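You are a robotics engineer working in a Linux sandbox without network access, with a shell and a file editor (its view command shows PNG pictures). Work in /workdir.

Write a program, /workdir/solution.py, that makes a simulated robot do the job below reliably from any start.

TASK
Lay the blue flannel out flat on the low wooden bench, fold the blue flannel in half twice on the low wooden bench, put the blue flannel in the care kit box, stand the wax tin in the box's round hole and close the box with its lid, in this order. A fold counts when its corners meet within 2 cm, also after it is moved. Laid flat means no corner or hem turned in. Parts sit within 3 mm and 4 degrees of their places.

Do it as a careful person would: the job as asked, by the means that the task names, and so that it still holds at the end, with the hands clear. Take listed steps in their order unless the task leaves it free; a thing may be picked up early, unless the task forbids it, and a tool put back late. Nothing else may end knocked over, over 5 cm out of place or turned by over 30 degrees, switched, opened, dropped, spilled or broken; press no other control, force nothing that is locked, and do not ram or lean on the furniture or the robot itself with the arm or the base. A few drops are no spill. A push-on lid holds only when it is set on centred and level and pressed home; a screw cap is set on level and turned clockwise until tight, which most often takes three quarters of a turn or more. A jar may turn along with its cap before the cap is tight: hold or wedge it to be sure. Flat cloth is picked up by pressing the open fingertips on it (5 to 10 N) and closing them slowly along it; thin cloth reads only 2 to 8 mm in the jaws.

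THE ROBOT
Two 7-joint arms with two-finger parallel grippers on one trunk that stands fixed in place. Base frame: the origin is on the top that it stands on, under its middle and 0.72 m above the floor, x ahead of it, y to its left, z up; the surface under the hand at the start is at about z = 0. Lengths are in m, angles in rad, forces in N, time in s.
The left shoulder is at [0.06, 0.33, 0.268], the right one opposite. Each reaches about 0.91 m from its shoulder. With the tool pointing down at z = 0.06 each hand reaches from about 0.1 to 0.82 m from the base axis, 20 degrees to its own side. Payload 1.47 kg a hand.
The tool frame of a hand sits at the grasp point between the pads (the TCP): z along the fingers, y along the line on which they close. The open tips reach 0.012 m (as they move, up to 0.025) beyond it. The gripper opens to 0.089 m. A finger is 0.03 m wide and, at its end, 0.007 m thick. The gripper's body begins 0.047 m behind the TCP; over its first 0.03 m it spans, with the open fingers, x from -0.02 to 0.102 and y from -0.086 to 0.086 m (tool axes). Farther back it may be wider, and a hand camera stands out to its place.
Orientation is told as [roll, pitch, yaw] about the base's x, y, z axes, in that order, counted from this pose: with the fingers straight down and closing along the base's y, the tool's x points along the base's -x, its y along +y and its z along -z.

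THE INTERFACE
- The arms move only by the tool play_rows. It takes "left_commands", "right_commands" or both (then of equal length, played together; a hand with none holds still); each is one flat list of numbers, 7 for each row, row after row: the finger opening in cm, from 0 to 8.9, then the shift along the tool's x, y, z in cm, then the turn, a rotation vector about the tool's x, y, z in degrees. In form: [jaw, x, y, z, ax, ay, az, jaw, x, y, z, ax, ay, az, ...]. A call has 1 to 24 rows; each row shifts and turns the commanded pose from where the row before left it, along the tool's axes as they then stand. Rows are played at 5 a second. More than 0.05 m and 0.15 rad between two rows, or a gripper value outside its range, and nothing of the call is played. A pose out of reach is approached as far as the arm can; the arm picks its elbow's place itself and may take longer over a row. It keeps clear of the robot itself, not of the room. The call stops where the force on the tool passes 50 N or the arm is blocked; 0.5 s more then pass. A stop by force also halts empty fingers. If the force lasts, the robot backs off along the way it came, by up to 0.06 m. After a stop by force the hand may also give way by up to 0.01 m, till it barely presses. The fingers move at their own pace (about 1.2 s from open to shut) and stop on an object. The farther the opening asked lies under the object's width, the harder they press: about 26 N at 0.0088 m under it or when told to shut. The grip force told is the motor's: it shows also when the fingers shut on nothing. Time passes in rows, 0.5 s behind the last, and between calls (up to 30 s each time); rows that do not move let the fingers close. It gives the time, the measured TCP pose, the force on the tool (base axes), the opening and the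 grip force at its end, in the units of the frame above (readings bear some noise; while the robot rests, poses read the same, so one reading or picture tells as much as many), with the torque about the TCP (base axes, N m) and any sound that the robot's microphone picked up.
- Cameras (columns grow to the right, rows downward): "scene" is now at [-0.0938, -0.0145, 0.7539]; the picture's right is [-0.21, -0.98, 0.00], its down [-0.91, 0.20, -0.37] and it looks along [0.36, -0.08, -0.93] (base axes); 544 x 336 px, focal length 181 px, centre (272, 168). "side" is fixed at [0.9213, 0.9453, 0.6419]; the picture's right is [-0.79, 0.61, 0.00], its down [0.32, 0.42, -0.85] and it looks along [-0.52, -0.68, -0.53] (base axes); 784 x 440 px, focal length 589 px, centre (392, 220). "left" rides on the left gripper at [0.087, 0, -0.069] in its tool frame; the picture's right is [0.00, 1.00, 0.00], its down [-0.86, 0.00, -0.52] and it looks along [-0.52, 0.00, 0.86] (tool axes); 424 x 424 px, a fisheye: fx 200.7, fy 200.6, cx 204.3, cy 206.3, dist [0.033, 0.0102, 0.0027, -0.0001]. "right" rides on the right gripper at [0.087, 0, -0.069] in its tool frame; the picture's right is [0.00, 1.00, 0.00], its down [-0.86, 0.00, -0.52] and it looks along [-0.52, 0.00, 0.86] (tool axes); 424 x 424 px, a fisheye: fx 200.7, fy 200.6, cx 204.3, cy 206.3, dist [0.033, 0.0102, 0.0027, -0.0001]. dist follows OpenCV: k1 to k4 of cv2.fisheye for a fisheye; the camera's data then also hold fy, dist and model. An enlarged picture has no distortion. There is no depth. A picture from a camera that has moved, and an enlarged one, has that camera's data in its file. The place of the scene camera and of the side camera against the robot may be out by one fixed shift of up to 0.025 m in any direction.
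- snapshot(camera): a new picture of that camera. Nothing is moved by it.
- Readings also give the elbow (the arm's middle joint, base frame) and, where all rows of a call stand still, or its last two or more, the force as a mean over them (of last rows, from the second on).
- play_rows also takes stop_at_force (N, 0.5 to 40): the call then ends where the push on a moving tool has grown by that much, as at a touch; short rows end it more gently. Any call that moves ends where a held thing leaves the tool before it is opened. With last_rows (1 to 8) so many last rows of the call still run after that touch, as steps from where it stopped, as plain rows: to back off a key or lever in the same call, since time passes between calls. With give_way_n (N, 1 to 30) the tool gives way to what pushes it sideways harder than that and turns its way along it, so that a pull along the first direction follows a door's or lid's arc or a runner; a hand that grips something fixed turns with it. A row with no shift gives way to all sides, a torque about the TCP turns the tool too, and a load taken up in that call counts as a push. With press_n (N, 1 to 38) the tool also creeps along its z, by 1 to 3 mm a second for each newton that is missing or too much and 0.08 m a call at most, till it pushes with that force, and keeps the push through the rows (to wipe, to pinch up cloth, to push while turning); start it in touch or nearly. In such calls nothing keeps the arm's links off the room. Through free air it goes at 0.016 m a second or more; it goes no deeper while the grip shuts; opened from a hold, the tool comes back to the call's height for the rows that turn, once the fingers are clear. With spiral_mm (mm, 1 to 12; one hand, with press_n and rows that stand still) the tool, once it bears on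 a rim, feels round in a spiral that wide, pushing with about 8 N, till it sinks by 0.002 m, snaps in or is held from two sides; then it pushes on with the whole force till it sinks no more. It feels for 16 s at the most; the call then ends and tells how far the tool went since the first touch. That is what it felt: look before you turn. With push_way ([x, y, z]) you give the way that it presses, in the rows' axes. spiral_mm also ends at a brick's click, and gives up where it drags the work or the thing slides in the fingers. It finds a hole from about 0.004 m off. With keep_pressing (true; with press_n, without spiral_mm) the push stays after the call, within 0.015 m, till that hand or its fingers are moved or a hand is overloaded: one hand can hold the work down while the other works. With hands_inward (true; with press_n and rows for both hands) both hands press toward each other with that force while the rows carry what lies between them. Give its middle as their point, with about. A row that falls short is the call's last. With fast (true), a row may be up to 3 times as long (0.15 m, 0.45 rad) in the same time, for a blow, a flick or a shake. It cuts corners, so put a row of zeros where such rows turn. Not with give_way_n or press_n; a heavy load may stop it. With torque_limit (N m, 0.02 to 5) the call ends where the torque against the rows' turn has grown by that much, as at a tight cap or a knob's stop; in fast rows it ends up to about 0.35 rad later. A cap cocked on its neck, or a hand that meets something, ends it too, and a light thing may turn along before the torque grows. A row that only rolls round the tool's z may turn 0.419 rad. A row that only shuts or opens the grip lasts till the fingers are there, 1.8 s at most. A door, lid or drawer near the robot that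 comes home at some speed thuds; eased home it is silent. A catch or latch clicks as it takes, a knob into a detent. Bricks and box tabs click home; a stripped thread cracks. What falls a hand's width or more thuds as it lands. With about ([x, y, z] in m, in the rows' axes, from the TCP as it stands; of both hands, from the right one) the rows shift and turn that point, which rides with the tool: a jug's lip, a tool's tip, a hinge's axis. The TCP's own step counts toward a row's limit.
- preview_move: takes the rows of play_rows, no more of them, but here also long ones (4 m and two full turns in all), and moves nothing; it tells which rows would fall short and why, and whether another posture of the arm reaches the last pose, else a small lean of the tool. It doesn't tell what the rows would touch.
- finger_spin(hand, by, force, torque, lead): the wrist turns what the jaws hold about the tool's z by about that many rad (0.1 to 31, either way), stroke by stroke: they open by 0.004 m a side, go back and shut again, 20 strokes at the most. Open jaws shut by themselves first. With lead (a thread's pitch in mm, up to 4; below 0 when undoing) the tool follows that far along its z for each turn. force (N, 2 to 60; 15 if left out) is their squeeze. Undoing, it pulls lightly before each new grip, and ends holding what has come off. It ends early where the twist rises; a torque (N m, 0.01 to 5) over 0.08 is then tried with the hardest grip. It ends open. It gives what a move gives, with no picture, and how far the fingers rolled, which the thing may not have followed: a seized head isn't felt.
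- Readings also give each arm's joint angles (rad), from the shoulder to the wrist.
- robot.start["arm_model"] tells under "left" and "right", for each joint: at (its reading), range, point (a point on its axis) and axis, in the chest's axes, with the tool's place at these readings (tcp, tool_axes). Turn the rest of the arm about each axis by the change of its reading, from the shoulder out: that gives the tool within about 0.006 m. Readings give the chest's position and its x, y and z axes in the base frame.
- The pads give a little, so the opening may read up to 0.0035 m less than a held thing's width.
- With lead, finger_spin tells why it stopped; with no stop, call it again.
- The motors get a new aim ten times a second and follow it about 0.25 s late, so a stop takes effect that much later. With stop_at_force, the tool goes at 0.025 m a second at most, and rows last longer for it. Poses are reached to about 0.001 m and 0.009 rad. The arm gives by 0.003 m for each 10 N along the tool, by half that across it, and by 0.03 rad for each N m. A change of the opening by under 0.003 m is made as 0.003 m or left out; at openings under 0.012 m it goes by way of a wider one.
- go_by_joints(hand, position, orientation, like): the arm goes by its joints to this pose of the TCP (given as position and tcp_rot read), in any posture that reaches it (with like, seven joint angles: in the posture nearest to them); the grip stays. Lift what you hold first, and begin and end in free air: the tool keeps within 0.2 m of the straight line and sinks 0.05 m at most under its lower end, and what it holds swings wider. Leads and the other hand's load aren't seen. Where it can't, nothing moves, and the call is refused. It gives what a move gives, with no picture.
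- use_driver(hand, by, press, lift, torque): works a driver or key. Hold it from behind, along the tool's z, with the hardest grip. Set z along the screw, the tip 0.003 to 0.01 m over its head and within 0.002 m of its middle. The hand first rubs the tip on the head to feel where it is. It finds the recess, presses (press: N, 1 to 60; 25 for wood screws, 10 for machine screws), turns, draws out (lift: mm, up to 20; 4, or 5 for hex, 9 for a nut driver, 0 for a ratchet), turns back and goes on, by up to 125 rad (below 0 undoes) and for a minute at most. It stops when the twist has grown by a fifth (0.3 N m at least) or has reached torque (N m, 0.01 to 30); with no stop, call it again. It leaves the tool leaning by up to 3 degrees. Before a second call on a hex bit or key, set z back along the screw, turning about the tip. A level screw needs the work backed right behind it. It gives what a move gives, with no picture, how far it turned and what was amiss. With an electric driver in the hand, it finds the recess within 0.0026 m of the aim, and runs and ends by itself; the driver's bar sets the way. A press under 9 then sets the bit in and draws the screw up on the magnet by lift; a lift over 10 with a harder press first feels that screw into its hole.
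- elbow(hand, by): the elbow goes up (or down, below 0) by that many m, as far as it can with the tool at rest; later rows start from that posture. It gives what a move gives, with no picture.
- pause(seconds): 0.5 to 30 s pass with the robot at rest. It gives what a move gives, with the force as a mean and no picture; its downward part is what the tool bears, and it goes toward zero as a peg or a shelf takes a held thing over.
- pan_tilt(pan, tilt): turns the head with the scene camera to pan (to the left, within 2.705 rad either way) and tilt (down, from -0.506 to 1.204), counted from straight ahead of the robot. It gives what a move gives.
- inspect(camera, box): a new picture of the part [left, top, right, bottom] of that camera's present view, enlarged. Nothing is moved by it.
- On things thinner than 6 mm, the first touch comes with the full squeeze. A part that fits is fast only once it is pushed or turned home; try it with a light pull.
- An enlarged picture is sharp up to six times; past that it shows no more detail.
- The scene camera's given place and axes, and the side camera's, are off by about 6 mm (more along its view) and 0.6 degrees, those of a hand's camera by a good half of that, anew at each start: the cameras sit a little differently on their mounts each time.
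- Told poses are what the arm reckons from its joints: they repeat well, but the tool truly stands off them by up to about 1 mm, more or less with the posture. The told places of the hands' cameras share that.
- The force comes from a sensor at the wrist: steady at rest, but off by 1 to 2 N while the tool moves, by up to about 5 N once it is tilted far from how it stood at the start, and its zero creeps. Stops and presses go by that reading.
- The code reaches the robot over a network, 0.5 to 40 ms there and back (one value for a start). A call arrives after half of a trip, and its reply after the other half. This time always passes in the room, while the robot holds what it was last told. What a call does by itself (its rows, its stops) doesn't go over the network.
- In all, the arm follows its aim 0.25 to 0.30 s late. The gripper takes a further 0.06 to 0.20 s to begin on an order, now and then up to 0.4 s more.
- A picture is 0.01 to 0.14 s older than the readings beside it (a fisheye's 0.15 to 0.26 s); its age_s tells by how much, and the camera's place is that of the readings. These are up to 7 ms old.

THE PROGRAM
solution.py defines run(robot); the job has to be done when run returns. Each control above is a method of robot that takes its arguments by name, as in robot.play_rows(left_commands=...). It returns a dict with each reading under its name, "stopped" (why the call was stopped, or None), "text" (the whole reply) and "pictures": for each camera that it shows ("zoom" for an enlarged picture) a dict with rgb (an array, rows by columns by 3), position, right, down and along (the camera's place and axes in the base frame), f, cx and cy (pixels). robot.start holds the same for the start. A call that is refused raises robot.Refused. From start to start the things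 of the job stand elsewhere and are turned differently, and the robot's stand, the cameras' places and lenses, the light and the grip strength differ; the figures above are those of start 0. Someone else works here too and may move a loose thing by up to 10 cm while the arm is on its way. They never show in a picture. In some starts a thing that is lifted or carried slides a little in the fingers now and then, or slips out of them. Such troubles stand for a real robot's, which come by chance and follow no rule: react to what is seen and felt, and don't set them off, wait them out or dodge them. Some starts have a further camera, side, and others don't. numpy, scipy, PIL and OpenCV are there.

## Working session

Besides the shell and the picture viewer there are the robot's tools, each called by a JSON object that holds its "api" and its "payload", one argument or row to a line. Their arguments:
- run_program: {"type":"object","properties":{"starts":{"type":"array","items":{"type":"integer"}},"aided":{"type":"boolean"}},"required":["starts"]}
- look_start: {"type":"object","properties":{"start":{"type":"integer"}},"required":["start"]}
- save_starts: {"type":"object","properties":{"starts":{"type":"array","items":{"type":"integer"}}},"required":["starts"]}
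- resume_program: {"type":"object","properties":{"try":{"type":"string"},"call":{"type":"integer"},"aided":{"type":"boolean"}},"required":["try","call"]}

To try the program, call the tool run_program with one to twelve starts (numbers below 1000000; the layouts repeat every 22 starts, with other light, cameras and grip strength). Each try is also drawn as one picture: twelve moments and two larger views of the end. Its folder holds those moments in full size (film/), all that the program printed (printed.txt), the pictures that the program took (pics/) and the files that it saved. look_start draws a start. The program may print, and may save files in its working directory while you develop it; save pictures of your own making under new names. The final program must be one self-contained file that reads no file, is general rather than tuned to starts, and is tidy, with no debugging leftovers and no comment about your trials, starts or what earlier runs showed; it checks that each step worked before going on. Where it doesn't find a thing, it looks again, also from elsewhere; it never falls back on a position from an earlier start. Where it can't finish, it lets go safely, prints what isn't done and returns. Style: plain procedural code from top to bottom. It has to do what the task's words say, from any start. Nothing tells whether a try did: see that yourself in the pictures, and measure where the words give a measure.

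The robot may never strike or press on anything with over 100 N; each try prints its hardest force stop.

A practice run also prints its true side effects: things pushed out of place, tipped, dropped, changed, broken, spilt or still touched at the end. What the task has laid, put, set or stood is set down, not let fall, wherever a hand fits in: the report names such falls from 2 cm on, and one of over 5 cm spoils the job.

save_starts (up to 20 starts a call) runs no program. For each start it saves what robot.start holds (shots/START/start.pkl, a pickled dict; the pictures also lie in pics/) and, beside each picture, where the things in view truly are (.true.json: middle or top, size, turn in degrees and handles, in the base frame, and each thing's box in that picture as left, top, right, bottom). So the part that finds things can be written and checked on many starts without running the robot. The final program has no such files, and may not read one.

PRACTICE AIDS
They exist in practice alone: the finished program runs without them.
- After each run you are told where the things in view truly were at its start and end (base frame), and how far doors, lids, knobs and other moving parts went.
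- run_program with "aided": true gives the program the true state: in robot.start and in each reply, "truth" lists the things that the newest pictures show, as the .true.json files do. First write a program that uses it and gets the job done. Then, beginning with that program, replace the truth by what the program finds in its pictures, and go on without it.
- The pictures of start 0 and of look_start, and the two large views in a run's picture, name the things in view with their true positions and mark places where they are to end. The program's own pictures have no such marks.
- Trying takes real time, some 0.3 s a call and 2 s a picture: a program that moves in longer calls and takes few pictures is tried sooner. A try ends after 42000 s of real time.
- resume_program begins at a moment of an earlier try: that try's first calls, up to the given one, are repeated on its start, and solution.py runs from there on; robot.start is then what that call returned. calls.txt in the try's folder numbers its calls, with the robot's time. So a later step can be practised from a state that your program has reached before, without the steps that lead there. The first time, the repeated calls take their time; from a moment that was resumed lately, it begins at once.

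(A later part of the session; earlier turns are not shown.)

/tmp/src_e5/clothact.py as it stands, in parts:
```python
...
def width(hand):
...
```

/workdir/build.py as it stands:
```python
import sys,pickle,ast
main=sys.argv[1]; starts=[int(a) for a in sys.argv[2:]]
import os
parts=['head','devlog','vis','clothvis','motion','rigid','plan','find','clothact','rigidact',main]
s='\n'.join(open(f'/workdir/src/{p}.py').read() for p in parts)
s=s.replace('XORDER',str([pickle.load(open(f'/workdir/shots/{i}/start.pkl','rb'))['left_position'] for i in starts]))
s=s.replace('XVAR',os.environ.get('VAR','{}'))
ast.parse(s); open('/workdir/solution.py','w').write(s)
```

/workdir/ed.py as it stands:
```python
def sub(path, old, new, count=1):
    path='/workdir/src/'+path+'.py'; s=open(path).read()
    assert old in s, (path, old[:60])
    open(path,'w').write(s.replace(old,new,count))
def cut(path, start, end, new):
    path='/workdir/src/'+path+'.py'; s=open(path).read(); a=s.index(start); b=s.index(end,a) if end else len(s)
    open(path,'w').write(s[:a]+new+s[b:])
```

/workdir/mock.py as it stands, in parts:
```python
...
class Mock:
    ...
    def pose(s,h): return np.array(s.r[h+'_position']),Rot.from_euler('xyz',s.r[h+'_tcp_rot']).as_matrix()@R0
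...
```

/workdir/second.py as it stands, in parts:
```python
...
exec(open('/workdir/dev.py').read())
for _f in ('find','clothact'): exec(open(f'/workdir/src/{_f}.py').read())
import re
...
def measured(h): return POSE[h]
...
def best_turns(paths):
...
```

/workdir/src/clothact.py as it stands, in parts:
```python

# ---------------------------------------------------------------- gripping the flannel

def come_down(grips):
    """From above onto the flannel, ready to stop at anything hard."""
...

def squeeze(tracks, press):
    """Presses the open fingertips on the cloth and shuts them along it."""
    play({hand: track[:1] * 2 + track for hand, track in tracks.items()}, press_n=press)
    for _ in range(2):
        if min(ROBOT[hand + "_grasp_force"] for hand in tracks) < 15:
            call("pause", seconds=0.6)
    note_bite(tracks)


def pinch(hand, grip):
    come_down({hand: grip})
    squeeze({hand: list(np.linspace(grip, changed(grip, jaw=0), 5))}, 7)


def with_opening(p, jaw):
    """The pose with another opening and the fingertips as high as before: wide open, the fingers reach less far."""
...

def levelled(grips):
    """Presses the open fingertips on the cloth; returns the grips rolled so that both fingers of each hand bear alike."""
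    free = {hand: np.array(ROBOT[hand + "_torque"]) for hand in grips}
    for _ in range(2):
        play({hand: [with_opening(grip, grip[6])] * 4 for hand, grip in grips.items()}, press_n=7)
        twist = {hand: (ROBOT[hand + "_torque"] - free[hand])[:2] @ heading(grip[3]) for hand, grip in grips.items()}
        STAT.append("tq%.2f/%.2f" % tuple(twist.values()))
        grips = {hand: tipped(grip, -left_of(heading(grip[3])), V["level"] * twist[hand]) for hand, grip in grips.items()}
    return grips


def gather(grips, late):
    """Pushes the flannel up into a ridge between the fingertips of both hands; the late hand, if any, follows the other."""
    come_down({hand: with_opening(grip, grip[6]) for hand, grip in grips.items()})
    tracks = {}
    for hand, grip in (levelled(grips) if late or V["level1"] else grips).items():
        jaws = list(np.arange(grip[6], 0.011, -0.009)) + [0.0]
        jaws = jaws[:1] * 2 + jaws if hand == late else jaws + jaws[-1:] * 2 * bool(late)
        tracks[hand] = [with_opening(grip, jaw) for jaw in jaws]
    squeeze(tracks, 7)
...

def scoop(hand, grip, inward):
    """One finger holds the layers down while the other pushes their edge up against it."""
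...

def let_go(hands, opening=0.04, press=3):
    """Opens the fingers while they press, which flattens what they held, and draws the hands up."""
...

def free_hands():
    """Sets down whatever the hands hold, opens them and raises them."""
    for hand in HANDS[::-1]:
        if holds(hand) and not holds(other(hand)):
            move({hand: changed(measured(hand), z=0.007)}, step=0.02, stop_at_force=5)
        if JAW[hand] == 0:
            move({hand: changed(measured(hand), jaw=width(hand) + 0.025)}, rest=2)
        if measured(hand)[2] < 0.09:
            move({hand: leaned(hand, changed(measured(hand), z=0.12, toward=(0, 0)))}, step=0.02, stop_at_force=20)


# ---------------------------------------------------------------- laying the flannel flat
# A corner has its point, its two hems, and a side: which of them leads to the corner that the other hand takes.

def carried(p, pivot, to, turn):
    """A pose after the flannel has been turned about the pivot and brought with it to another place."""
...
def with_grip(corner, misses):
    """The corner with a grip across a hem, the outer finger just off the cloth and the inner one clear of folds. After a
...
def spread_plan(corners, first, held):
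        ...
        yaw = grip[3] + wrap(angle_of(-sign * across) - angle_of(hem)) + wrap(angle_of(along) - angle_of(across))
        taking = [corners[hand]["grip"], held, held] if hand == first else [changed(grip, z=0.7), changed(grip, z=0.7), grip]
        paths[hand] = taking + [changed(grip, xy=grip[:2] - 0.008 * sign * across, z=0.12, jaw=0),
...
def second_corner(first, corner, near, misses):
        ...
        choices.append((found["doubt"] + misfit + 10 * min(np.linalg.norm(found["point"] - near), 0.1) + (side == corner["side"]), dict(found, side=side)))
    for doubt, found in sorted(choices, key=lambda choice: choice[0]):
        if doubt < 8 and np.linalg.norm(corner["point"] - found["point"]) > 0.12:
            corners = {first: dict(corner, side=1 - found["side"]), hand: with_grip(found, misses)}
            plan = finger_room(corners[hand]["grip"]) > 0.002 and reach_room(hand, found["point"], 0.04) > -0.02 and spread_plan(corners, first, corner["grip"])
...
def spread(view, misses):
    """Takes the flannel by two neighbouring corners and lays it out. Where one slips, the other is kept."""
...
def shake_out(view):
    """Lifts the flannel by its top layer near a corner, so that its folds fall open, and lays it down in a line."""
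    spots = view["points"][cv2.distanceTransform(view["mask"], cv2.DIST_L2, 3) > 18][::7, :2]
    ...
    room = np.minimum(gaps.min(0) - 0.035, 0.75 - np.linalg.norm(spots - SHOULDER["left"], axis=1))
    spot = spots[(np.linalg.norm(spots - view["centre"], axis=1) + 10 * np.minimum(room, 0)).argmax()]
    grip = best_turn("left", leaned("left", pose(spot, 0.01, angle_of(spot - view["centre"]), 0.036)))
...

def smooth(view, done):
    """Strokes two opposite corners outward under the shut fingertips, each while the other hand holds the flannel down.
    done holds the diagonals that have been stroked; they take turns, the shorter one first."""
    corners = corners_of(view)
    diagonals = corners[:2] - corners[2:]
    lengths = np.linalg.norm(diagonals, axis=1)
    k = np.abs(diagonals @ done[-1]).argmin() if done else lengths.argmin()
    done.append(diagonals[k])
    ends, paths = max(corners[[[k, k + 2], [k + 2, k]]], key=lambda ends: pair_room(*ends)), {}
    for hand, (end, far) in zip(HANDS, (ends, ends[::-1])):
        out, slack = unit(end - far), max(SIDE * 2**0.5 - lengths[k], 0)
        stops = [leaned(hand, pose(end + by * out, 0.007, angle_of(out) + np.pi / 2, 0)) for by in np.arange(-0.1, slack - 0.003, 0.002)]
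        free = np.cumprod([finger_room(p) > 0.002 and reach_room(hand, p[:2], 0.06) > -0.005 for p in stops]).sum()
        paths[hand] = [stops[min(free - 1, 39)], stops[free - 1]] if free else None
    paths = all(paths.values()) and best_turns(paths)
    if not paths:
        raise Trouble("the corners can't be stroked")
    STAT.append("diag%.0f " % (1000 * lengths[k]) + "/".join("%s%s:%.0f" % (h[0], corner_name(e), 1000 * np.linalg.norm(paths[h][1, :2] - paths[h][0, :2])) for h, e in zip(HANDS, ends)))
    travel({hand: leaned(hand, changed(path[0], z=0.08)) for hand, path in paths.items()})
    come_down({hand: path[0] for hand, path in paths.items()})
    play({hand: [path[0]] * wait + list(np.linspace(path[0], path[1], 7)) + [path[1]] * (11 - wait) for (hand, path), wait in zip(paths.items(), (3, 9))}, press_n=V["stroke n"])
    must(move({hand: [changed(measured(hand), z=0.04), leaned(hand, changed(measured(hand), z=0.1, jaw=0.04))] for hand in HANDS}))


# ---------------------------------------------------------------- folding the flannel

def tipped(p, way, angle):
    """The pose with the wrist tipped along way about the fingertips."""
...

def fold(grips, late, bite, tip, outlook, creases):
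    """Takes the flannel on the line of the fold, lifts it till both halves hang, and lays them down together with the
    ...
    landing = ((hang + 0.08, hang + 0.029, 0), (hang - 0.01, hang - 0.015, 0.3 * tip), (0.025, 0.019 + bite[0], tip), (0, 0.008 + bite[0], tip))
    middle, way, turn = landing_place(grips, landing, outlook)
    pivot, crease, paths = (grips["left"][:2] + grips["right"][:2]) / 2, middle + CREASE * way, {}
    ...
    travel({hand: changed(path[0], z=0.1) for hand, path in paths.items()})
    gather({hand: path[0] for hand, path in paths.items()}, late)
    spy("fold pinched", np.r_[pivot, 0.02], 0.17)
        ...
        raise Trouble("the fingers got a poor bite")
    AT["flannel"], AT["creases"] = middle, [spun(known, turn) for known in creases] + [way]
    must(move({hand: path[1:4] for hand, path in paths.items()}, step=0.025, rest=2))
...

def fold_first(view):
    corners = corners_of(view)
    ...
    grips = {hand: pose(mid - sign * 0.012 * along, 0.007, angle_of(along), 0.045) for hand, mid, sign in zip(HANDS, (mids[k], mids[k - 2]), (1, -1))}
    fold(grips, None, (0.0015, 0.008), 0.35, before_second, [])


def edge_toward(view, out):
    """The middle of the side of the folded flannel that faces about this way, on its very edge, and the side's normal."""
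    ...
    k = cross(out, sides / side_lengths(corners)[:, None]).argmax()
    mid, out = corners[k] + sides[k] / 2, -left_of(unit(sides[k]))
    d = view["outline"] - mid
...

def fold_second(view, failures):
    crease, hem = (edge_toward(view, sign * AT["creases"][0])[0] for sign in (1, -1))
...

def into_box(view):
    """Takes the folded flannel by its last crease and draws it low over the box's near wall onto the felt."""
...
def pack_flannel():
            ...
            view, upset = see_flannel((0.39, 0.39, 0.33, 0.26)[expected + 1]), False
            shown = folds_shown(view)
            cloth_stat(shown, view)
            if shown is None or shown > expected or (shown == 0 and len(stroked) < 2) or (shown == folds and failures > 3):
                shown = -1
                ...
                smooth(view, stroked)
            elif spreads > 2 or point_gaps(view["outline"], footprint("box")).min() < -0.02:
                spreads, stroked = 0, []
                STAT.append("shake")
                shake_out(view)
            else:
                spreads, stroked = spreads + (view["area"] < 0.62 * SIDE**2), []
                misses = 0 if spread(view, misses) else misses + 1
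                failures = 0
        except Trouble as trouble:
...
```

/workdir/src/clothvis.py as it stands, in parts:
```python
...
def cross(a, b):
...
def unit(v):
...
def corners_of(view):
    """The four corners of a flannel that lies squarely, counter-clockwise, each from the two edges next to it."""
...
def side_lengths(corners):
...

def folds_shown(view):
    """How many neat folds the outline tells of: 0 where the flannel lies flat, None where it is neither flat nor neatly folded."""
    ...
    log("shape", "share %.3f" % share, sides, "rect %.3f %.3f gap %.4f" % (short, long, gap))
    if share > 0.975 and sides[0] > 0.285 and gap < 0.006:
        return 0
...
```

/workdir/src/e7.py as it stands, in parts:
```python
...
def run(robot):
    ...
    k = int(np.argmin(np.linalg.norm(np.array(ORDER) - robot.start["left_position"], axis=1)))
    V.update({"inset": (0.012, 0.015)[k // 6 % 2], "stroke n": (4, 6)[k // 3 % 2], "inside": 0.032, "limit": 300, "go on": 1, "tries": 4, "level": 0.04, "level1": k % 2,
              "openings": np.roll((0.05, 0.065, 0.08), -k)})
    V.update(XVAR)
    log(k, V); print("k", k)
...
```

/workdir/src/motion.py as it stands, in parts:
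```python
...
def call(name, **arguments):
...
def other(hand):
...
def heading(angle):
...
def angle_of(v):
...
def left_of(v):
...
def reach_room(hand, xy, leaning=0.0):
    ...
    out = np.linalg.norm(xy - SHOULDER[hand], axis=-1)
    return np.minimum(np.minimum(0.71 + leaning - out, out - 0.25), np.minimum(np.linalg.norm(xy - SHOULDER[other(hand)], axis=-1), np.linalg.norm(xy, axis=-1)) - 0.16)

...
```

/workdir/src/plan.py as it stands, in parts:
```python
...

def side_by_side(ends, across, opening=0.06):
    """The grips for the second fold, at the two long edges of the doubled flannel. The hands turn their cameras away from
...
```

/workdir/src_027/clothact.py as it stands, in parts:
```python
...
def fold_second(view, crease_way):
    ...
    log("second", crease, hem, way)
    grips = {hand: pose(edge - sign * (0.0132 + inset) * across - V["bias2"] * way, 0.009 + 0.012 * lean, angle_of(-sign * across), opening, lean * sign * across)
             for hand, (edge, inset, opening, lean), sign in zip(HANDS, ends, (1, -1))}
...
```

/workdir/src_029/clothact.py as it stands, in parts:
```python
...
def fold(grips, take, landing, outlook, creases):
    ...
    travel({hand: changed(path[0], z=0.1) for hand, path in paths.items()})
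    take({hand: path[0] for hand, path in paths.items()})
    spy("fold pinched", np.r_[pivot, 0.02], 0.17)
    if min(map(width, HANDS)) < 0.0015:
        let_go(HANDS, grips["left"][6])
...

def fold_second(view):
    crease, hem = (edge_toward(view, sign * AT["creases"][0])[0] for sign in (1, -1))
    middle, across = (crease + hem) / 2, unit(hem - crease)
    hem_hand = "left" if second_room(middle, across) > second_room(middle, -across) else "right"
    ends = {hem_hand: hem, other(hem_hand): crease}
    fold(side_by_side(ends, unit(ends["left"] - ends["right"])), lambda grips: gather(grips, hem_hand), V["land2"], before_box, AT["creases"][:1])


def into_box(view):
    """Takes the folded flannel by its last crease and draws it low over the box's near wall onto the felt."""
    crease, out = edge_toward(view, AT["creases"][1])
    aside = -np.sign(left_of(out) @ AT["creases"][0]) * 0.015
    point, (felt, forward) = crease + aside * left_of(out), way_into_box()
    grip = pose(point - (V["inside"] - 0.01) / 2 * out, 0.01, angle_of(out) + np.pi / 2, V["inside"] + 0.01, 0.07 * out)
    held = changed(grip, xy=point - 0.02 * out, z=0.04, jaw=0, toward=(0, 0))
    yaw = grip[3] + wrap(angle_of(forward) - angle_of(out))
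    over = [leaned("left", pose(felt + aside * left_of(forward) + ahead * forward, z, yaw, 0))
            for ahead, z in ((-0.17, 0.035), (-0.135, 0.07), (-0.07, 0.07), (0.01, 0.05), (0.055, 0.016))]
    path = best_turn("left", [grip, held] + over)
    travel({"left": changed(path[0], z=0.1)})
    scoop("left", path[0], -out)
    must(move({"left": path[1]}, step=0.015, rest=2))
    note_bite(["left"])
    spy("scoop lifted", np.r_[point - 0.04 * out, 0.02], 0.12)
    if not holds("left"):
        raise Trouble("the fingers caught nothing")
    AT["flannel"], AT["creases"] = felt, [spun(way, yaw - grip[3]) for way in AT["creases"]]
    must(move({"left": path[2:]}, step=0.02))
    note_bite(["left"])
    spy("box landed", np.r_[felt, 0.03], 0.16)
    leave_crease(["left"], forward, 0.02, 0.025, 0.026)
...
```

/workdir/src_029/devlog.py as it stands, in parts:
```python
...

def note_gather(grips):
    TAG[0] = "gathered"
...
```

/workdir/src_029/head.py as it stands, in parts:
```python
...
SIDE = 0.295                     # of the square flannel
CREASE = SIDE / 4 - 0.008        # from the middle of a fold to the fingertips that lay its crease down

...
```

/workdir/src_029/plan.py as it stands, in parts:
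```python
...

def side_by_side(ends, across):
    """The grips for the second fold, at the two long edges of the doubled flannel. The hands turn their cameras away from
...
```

```bash
cd /workdir && cp -r src src_032 && cat > /tmp/e.py <<'EOF'
from ed import *
sub('clothact','[changed(grip, z=0.7), changed(grip, z=0.7), grip]','[changed(grip, z=ABSENT), changed(grip, z=0.1), grip]')
sub('head','CREASE =','ABSENT = 9.0                     # the height, in a plan, of a hand that is not there yet\nCREASE =')
sub('motion','''    return np.minimum(np.minimum(0.71 + leaning - out, out - 0.25), np.minimum(np.linalg.norm(xy - SHOULDER[other(hand)], axis=-1), np.linalg.norm(xy, axis=-1)) - 0.16)''',
'''    return np.min([0.71 + leaning - out, out - 0.25, np.linalg.norm(xy - SHOULDER[other(hand)], axis=-1) - 0.19, np.linalg.norm(xy, axis=-1) - 0.16], 0)''')
cut('clothact','def squeeze','def pinch','''def squeeze(tracks, press):
    """Presses the open fingertips on the cloth and shuts them along it."""
    if play({hand: track[:1] * 2 + track for hand, track in tracks.items()}, press_n=press):
        play({hand: [changed(measured(hand), jaw=min(p[6], width(hand))) for p in track] for hand, track in tracks.items()}, press_n=press)
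    for _ in range(2):
        if min(ROBOT[hand + "_grasp_force"] for hand in tracks) < 15:
            call("pause", seconds=0.6)
    note_bite(tracks)


''')
cut('clothact','def levelled','def scoop','''def levelled(grips):
    """Presses the open fingertips on the cloth; returns the grips rolled so that both fingers of each hand bear alike."""
    free = {hand: np.array(ROBOT[hand + "_torque"]) for hand in grips}
    for _ in range(2):
        play({hand: [with_opening(grip, grip[6])] * 4 for hand, grip in grips.items()}, press_n=7)
        twist = {hand: (ROBOT[hand + "_torque"] - free[hand])[:2] @ heading(grip[3]) for hand, grip in grips.items()}
        log("twist", twist)
        grips = {hand: tipped(grip, -left_of(heading(grip[3])), 0.04 * twist[hand]) for hand, grip in grips.items()}
    return grips


def gather(grips, level=True):
    """Pushes the flannel up into a ridge between the fingertips."""
    come_down({hand: with_opening(grip, grip[6]) for hand, grip in grips.items()})
    rows = round(max(grip[6] for grip in grips.values()) / 0.01)
    squeeze({hand: [with_opening(grip, jaw) for jaw in (*np.linspace(grip[6], 0.013, rows), 0)] for hand, grip in (levelled(grips) if level else grips).items()}, 7)


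''')
cut('clothact','def free_hands','# ------','''def free_hands():
    """Sets down whatever the hands hold, opens them and raises them, away from the other arm's shoulder."""
    for hand in sorted(HANDS, key=lambda hand: np.linalg.norm(measured(hand)[:2] - SHOULDER[other(hand)])):
        if holds(hand) and not holds(other(hand)):
            move({hand: changed(measured(hand), z=0.007)}, step=0.02, stop_at_force=5)
        if JAW[hand] == 0:
            move({hand: changed(measured(hand), jaw=width(hand) + 0.025)}, rest=2)
        p = measured(hand)
        out = p[:2] - SHOULDER[other(hand)]
        if p[2] < 0.09 or np.linalg.norm(out) < 0.22:
            clear = changed(p, xy=p[:2] + unit(out) * max(0.26 - np.linalg.norm(out), 0), z=max(p[2], 0.12), toward=(0, 0))
            move({hand: leaned(hand, clear)}, step=0.02, stop_at_force=20)


''')
cut('clothact','def smooth','# ------','''def smooth(view, done):
    """Strokes the two corners of a hem outward under the shut fingertips: of the shortest hem, and the next time of the
    opposite one. done holds the ways that the stroked hems faced."""
    corners = corners_of(view)
    lengths, outward = side_lengths(corners), [-left_of(unit(side)) for side in np.roll(corners, -1, 0) - corners]
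    for k in np.argsort(outward @ done[-1] if len(done) % 2 else lengths):
        ends, paths = max(corners[[[k, (k + 1) % 4], [(k + 1) % 4, k]]], key=lambda ends: pair_room(*ends)), {}
        for hand, (end, far) in zip(HANDS, (ends, ends[::-1])):
            diagonal = unit(end - corners.mean(0))
            out = unit(diagonal + V["hemward"] * unit(end - far))
            stops = [leaned(hand, pose(end - V["start"] * diagonal + by * out, 0.007, angle_of(out) + np.pi / 2, 0))
                     for by in np.arange(0, V["start"] + 0.012 + 0.6 * (SIDE - lengths[k]), 0.002)]
            free = np.cumprod([finger_room(p) > 0.002 and reach_room(hand, p[:2], 0.06) > 0 for p in stops]).sum()
            paths[hand] = [stops[0], stops[free - 1]] if free else None
        paths = all(paths.values()) and best_turns(paths)
        if paths:
            STAT.append("hem%.0f " % (1000 * lengths[k]) + "/".join("%s%s:%.0f" % (h[0], corner_name(e), 1000 * np.linalg.norm(paths[h][1, :2] - paths[h][0, :2])) for h, e in zip(HANDS, ends)))
            done.append(outward[k])
            travel({hand: leaned(hand, changed(path[0], z=0.08)) for hand, path in paths.items()})
            come_down({hand: path[0] for hand, path in paths.items()})
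            play({hand: [path[0]] * 3 + list(np.linspace(path[0], path[1], 7)) for hand, path in paths.items()}, press_n=4)
            return must(move({hand: [changed(measured(hand), z=0.04), leaned(hand, changed(measured(hand), z=0.1, jaw=0.04))] for hand in HANDS}))
    raise Trouble("no hem can be stroked")


''')
sub('clothact','''    spot = spots[(np.linalg.norm(spots - view["centre"], axis=1) + 10 * np.minimum(room, 0)).argmax()]''',
'''    outward = np.sign(0.18 - cv2.minEnclosingCircle(view["outline"].astype(np.float32))[1])
    spot = spots[(outward * np.linalg.norm(spots - view["centre"], axis=1) + 10 * np.minimum(room, 0)).argmax()]''')
sub('clothact','''top layer near a corner, so that its folds fall open, and lays it down in a line."""''','''top layer, so that its folds fall open, and lays it down in a line. It is taken near its
    outline, or in the middle if it is drawn out already."""''')
sub('clothact','''    for doubt, found in sorted(choices, key=lambda choice: choice[0]):
        if doubt''','''    for (doubt, found), more in product(sorted(choices, key=lambda choice: choice[0]), (0, 1)):
        if doubt''')
sub('clothact','hand: with_grip(found, misses)}','hand: with_grip(found, misses + more)}')
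cut('clothact','def fold(grips','    middle, way, turn = landing_place','''def fold(grips, take, thick, tip, outlook, creases):
    """Takes the flannel on the line of the fold, lifts it till both halves hang, and lays them down together with the
    hands tipped forward. creases: the ways that the creases face which the flannel has already."""
    opening = grips["left"][6]
    hang = (SIDE - opening) / 2
    landing = ((hang + 0.08, hang + 0.029, 0), (hang - 0.01, hang - 0.015, 0.3 * tip), (0.025, 0.019 + thick, tip), (0, 0.008 + thick, tip))
''')
cut('clothact','    gather({hand: path[0] for hand, path in paths.items()}, late)','    AT["flannel"], AT["creases"] = middle','''    take({hand: path[0] for hand, path in paths.items()})
    spy("fold pinched", np.r_[pivot, 0.02], 0.17)
''')
sub('clothact','''def fold_first(view):''','''def take_single(grips):
    gather(grips)
    note_gather(grips)
    if not all(0.0015 < width(hand) < 0.008 for hand in HANDS):
        let_go(HANDS, grips["left"][6], 7)
        raise Trouble("the fingers got a poor bite")


GATHERS = ((0.032, 0.04, 0, 1, 0.25), (0.04, 0.04, 0, 1, 0.25), (0.05, 0.05, 0, 1, 0.25), (0.036, 0.05, 1, 1, 0.25), (0.045, 0.045, 1, 0, 0.25), (0.05, 0.07, 1, 1, 0.25), (0.04, 0.04, 0, 1, 0.12))


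def gather_double(grips, hem_hand, n):
    hem, crease, seq, level, lean = GATHERS[n]
    STAT.append("\\n   g%d" % n)
    grips = {hand: changed(grip, jaw=hem if hand == hem_hand else crease, toward=unit(toward_of(grip)) * lean) for hand, grip in grips.items()}
    for hands in ([other(hem_hand)], [hem_hand]) if seq else (HANDS,):
        gather({hand: grips[hand] for hand in hands}, level)
    note_gather(grips, hem_hand)
    return max(hem, crease)


def take_double(grips, hem_hand):
    """Gathers both layers; a bite that is too thin holds only one, and one that is too thick is wedged and won't hold."""
    for n in V["order"]:
        opening = gather_double(grips, hem_hand, n)
        if 0.0034 < width(hem_hand) < 0.0068 and width(other(hem_hand)) > 0.003:
            return
        let_go(HANDS, opening, 7)
    raise Trouble("the fingers got a poor bite")


def fold_first(view):''')
sub('clothact','fold(grips, None, (0.0015, 0.008), 0.35, before_second, [])','fold(grips, take_single, 0.0015, 0.35, before_second, [])')
sub('clothact','def edge_toward(view, out):','def edge_toward(view, out, shift=0):')
sub('clothact','mid, out = corners[k] + sides[k] / 2, ','mid, out = corners[k] + sides[k] / 2 + shift, ')
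cut('clothact','def fold_second','def into_box','''def fold_second(view):
    crease, hem = (edge_toward(view, sign * AT["creases"][0])[0] for sign in (1, -1))
    middle, across = (crease + hem) / 2, unit(hem - crease)
    hem_hand = "left" if second_room(middle, across) > second_room(middle, -across) else "right"
    ends = {hem_hand: hem, other(hem_hand): crease}
    STAT.append("hem %s" % hem_hand[0])
    if V["lab"]:
        return lab_gathers(view, hem_hand, across)
    fold(side_by_side(ends, unit(ends["left"] - ends["right"])), lambda grips: take_double(grips, hem_hand), 0.0034, 0.55, before_box, AT["creases"][:1])


def lab_gathers(view, hem_hand, across):
    for u in (0.045, -0.045, 0.09, -0.09, 0):
        if ROBOT["clock"] > V["limit"] + 30:
            return
        crease, hem = (edge_toward(view, sign * AT["creases"][0], u * left_of(across))[0] for sign in (1, -1))
        ends = {hem_hand: hem, other(hem_hand): crease}
        paths = best_turns({hand: [changed(grip, z=0.1), grip] for hand, grip in side_by_side(ends, unit(ends["left"] - ends["right"])).items()})
        if paths and all(finger_room(path[1]) > 0.015 and within_reach(hand, path[0]) for hand, path in paths.items()):
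            if all(np.abs(path[0] - measured(hand))[:4].max() < 0.3 for hand, path in paths.items()):
                must(move({hand: path[0] for hand, path in paths.items()}))
            else:
                travel({hand: path[0] for hand, path in paths.items()})
            V["n"] += 1
            opening = gather_double({hand: path[1] for hand, path in paths.items()}, hem_hand, V["n"] % len(GATHERS))
            STAT.append("u%.0f" % (1000 * u))
            let_go(HANDS, opening, 7)


''')
sub('plan','def side_by_side(ends, across, opening=0.06):','def side_by_side(ends, across):')
sub('plan','angle_of(-sign * across), opening,','angle_of(-sign * across), 0.045,')
sub('clothact','fold_second(view, failures)','fold_second(view)')
sub('clothact','''            if shown is None or shown > expected''','''            if V["lab"] and folds == 1:
                shown = 1
            if shown is None or shown > expected''')
sub('clothact','shown = folds_shown(view)','shown = folds_shown(view, len(stroked) > 2)')
sub('clothvis','def folds_shown(view):','def folds_shown(view, lenient=False):')
sub('clothvis','if share > 0.975 and sides[0] > 0.285 and gap < 0.006:','if share > 0.975 - 0.01 * lenient and sides[0] > 0.285 - 0.005 * lenient and gap < 0.006:')
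sub('clothact','''            elif spreads > 2 or point_gaps''','''            elif (spreads > 1 and view["area"] < 0.62 * SIDE**2) or misses > 4 or point_gaps''')
sub('clothact','''                spreads, stroked = 0, []
                STAT''','''                spreads, misses, stroked = 0, 0, []
                STAT''')
sub('clothact','''                spreads, stroked = spreads + (view["area"] < 0.62 * SIDE**2), []
                misses = 0 if spread(view, misses) else misses + 1
''','''                spreads, stroked = spreads + (misses == 0), []
                misses += 1
                misses *= not spread(view, misses - 1)
''')
cut('devlog','def note_gather',None,'''def note_gather(grips, hem_hand=None):
    TAG[0] = "gathered"
    for hand in HANDS:
        show("gathered", hand); log("torque", ROBOT[hand + "_torque"])
    picture(hem_hand or "left", (130, 200, 290, 360))
    t = truth("blue flannel")
    if t:
        a, b = grips["left"][:2], grips["right"][:2]
        oc = np.array(t["own_corners"])
        STAT.append("sym" + ",".join("%.0f" % (1000 * v) for v in cross(unit(a - b), oc[:, :2] - a)))
''')
cut('e7','    V.update({"inset"','    V.update(XVAR)','''    V.update({"inset": 0.013, "inside": 0.032, "limit": 310, "go on": 0, "tries": 4, "hemward": (0.5, 1)[k // 2 % 2], "start": (0.016, 0.024)[k // 4 % 2],
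              "lab": k % 2, "n": k * 3, "order": ((1, 3, 0, 4), (3, 1, 4, 0), (0, 3, 1, 5))[k // 2 % 3]})
''')
EOF
python3 /tmp/e.py 2>&1 || PYTHONPATH=. python3 /tmp/e.py; sed -n '/^def pack_flannel/,$p' src/clothact.py; sed -n '80,200p' mock.py
```

```text
def pack_flannel():
    """Looks at the flannel and does the next thing that it needs, till it lies in the box, folded twice."""
    folds, expected, failures, spreads, misses, stroked, upset = -1, -1, 0, 0, 0, [], False
    while ROBOT["clock"] < V["limit"] + 60 * (expected == 2):
        try:
            if upset:
                free_hands()
                find_things(sweep(0))
            view, upset = see_flannel((0.39, 0.39, 0.33, 0.26)[expected + 1]), False
            shown = folds_shown(view, len(stroked) > 2)
            cloth_stat(shown, view)
            if V["lab"] and folds == 1:
                shown = 1
            if shown is None or shown > expected or (shown == 0 and len(stroked) < 2) or (shown == folds and failures > 3):
                shown = -1
            failures *= shown == folds
            folds, expected = shown, shown + 1
            if folds == 0:
                spreads = 0
                fold_first(view)
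            elif folds == 1:
                stroked = []
                fold_second(view)
            elif folds == 2:
                expected = 2
                locate("box")
                if lies_in_box(view):
                    return
                into_box(view)
            elif view["area"] > 0.8 * SIDE**2 and squarely(view) and len(stroked) < 4 and failures < 2:
                smooth(view, stroked)
            elif (spreads > 1 and view["area"] < 0.62 * SIDE**2) or misses > 4 or point_gaps(view["outline"], footprint("box")).min() < -0.02:
                spreads, misses, stroked = 0, 0, []
                STAT.append("shake")
                shake_out(view)
            else:
                spreads, stroked = spreads + (misses == 0), []
                misses += 1
                misses *= not spread(view, misses - 1)
                failures = 0
        except Trouble as trouble:
            note_trouble(trouble)
            failures, upset = failures + 1, True
    raise Trouble("the flannel would not lie as it should")
    def after(name,f):
        o=g[name]
        def w(*a,**k): r=o(*a,**k); f(r,*a); m.tell(); return r
        g[name]=w
    AT=g['AT']; ang=g['angle_of']
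    def sp(r,plan): m.cloth=rect(plan['centre'],ang(plan['along']),.296,.28)
    def st(r,*a): m.cloth=rect(m.cloth.mean(0),ang(m.cloth[0]-m.cloth[1]),.296,.296)
    def fo(r,grips,take,*a): m.cloth=rect(AT['flannel'],ang(AT['creases'][-1]),.148,.296 if take is None else .15)
    def bo(r,*a): m.cloth=rect(m.box[:2]+.035*H(-np.pi/4),m.box[2],.15,.15)
    after('lay_out',sp); after('fold',fo); after('into_box',bo); after('smooth',st)
    o=g['second_corner']
    def sc(first,corner,near,bite):
        p=corner['point']; d=(near-p)/np.linalg.norm(near-p); n=np.array([-d[1],d[0]])*(1-2*corner['side'])*.12
        m.cloth=np.array([p,p+.26*d,p+.26*d+n,p+n]); m.tell(); return o(first,corner,near,bite)
    g['second_corner']=sc
if __name__=='__main__':
    for i in sys.argv[1:]:
        os.makedirs('/tmp/mock'+i,exist_ok=True);os.chdir('/tmp/mock'+i)
        if os.path.exists('log.txt'): os.remove('log.txt')
        g={};exec(compile(open('/workdir/solution.py').read(),'/workdir/solution.py','exec'),g);m=Mock(int(i));m.g=g;hook(g,m);g['run'](m);print(i,*g['STAT'])
```

```bash
cd /workdir && cat > /tmp/e.py <<'EOF'
from ed import *
sub('clothact','elif (spreads > 1 and view["area"] < 0.62 * SIDE**2) or misses','elif spreads > (1 if view["area"] < 0.62 * SIDE**2 else 4) or misses')
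sub('clothact','''                spreads, stroked = spreads + (misses == 0), []
                misses += 1
                misses *= not spread(view, misses - 1)
                failures = 0
''','''                spreads, stroked = spreads + 1, []
                spreads, misses, failures = (spreads, 0, 0) if spread(view, misses) else (spreads - 1, misses + 1, 0)
''')
EOF
PYTHONPATH=. python3 /tmp/e.py; sed -i 's/def fo(r,grips,take,\*a): m.cloth=rect(AT\[.flannel.\],ang(AT\[.creases.\]\[-1\]),.148,.296 if take is None else .15)/def fo(r,grips,take,*a): m.cloth=rect(AT["flannel"],ang(AT["creases"][-1]),.148,.296 if len(AT["creases"])==1 else .15)/' mock.py; python3 build.py e7 0 1 2 3 4 5 6 7 8 9 10 11 && (timeout 550 python3 mock.py 0 > /tmp/m0.txt 2>&1 & timeout 550 python3 mock.py 1 > /tmp/m1.txt 2>&1; wait; cut -c1-220 /tmp/m0.txt /tmp/m1.txt)
```

```text
k 0
real 18
0 @17
 
 19s sNone a0.29 [130 130 192 192] o0.99 z10: pair(l2* r3)drag44 l4.0 r4.0 span285 
 61s sNone a0.96 [280 280 296 296] o0.99 z10: hem280 l0:36/r3:36 
 74s s0 a1.01 [296 296 296 296] o0.99 z10: hem296 l1:26/r2:26 
 87s s0 a1.01 [296 296 296 296] o0.99 z10: way-60 turn-15 tip0.35 l4.0/r4.0 sym148,148,-148,-148 l4.0/r4.0 
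 112s s1 a0.51 [148 148 296 296] o0.99 z10: hem l way7 turn-22 tip0.55 
   g1 l4.0/r4.0 sym-148,-148,148,148 l4.0/r4.0 
 136s s2 a0.26 [148 148 150 150] o0.99 z10: l4.0 l4.0 l4.0 
 156s s2 a0.24 [150 150 150 150] o0.99 z10: @158
 l51.0 held x-0.0 z-13.0 s1.16/1.48 touch-0.0 top18.0 tin off1.1 @189
 lid z10.2 t0.3 l20.0 held x0.2 z0.2 a0.0 s1.00 touch0.0 lid z48.3 t0.0 top48.0 @226

k 1
real 22
1 @17
 
 19s sNone a0.29 [130 130 194 194] o0.99 z10: pair(l2* r3)drag42 l4.0 r4.0 span285 
 61s sNone a0.96 [280 280 296 296] o0.99 z10: hem280 l0:36/r3:36 
 74s s0 a1.02 [296 296 296 296] o0.99 z10: hem297 l0:26/r1:26 
 87s s0 a1.02 [296 296 296 296] o0.99 z10: way-52 turn-7 tip0.35 l4.0/r4.0 sym148,148,-148,-148 l4.0/r4.0 
 111s s1 a0.51 [148 148 296 296] o0.99 z10: hem l 
   g4 r4.0 l4.0 sym-193,-193,103,103 u45 
   g5 r4.0 l4.0 sym-103,-103,193,193 u-45 
   g6 l4.0/r4.0 sym-238,-238,58,58 u90 
   g0 l4.0/r4.0 sym-58,-58,238,238 u-90 
   g1 l4.0/r4.0 sym-148,-148,148,148 u0 
 181s s1 a0.51 [148 148 296 296] o0.99 z10: hem l 
   g2 l4.0/r4.0 sym-193,-193,103,103 u45 
   g3 r4.0 l4.0 sym-103,-103,193,193 u-45 
   g4 r4.0 l4.0 sym-238,-238,58,58 u90 
   g5 r4.0 l4.0 sym-58,-58,238,238 u-90 
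   g6 l4.0/r4.0 sym-148,-148,148,148 u0 
 259s s1 a0.51 [148 148 296 296] o0.99 z10: hem l 
   g0 l4.0/r4.0 sym-193,-193,103,103 u45 
   g1 l4.0/r4.0 sym-103,-103,193,193 u-45 
   g2 l4.0/r4.0 sym-238,-238,58,58 u90 
   g3 r4.0 l4.0 sym-58,-58,238,238 u-90 
   g4 r4.0 l4.0 sym-148,-148,148,148 u0 
 328s s1 a0.51 [148 148 296 296] o0.99 z10: hem l 
   g5 r4.0 l4.0 sym-193,-193,103,103 u45 
 352s s1 a0.51 [148 148 296 296] o0.99 z10: hem l 
 355s s1 a0.51 [148 148 296 296] o0.99 z10: hem l 
 355s s1 a0.51 [148 148 296 296] o0.99 z10: hem l 
 356s s1 a0.51 [148 148 296 296] o0.99 z10: hem l 
 357s s1 a0.51 [148 148 296 296] o0.99 z10: hem l 
 357s s1 a0.51 [148 148 296 296] o0.99 z10: hem l 
 358s s1 a0.51 [148 148 296 296] o0.99 z10: hem l 
 359s s1 a0.51 [148 148 296 296] o0.99 z10: hem l 
 360s s1 a0.51 [148 148 296 296] o0.99 z10: hem l 
 360s s1 a0.51 [148 148 296 296] o0.99 z10: hem l 
 361s s1 a0.51 [148 148 296 296] o0.99 z10: hem l 
 362s s1 a0.51 [148 148 296 296] o0.99 z10: hem l 
 362s s1 a0.51 [148 148 296 296] o0.99 z10: hem l 
 363s s1 a0.51 [148 148 296 296] o0.99 z10: hem l 
 364s s1 a0.51 [148 148 296 296] o0.99 z10: hem l 
 364s s1 a0.51 [148 148 296 296] o0.99 z10: hem l 
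 365s s1 a0.51 [148 148 296 296] o0.99 z10: hem l 
 366s s1 a0.51 [148 148 296 296] o0.99 z10: hem l 
 367s s1 a0.51 [148 148 296 296] o0.99 z10: hem l 
 367s s1 a0.51 [148 148 296 296] o0.99 z10: hem l 
 368s s1 a0.51 [148 148 296 296] o0.99 z10: hem l 
 369s s1 a0.51 [148 148 296 296] o0.99 z10: hem l 
 369s s1 a0.51 [148 148 296 296] o0.99 z10: hem l 
 370s s1 a0.51 [148 148 296 296] o0.99 z10: hem l !! the flannel would not lie as it should
```

```bash
cd /workdir && PYTHONPATH=. python3 -c "
from ed import *
sub('clothact','''        if ROBOT[\"clock\"] > V[\"limit\"] + 30:
            return''','''        if ROBOT[\"clock\"] > V[\"limit\"] + 30:
            V[\"limit\"] = -999
            return''')" && python3 build.py e7 0 1 2 3 4 5 6 7 8 9 10 11
```

```text
(no output)
```

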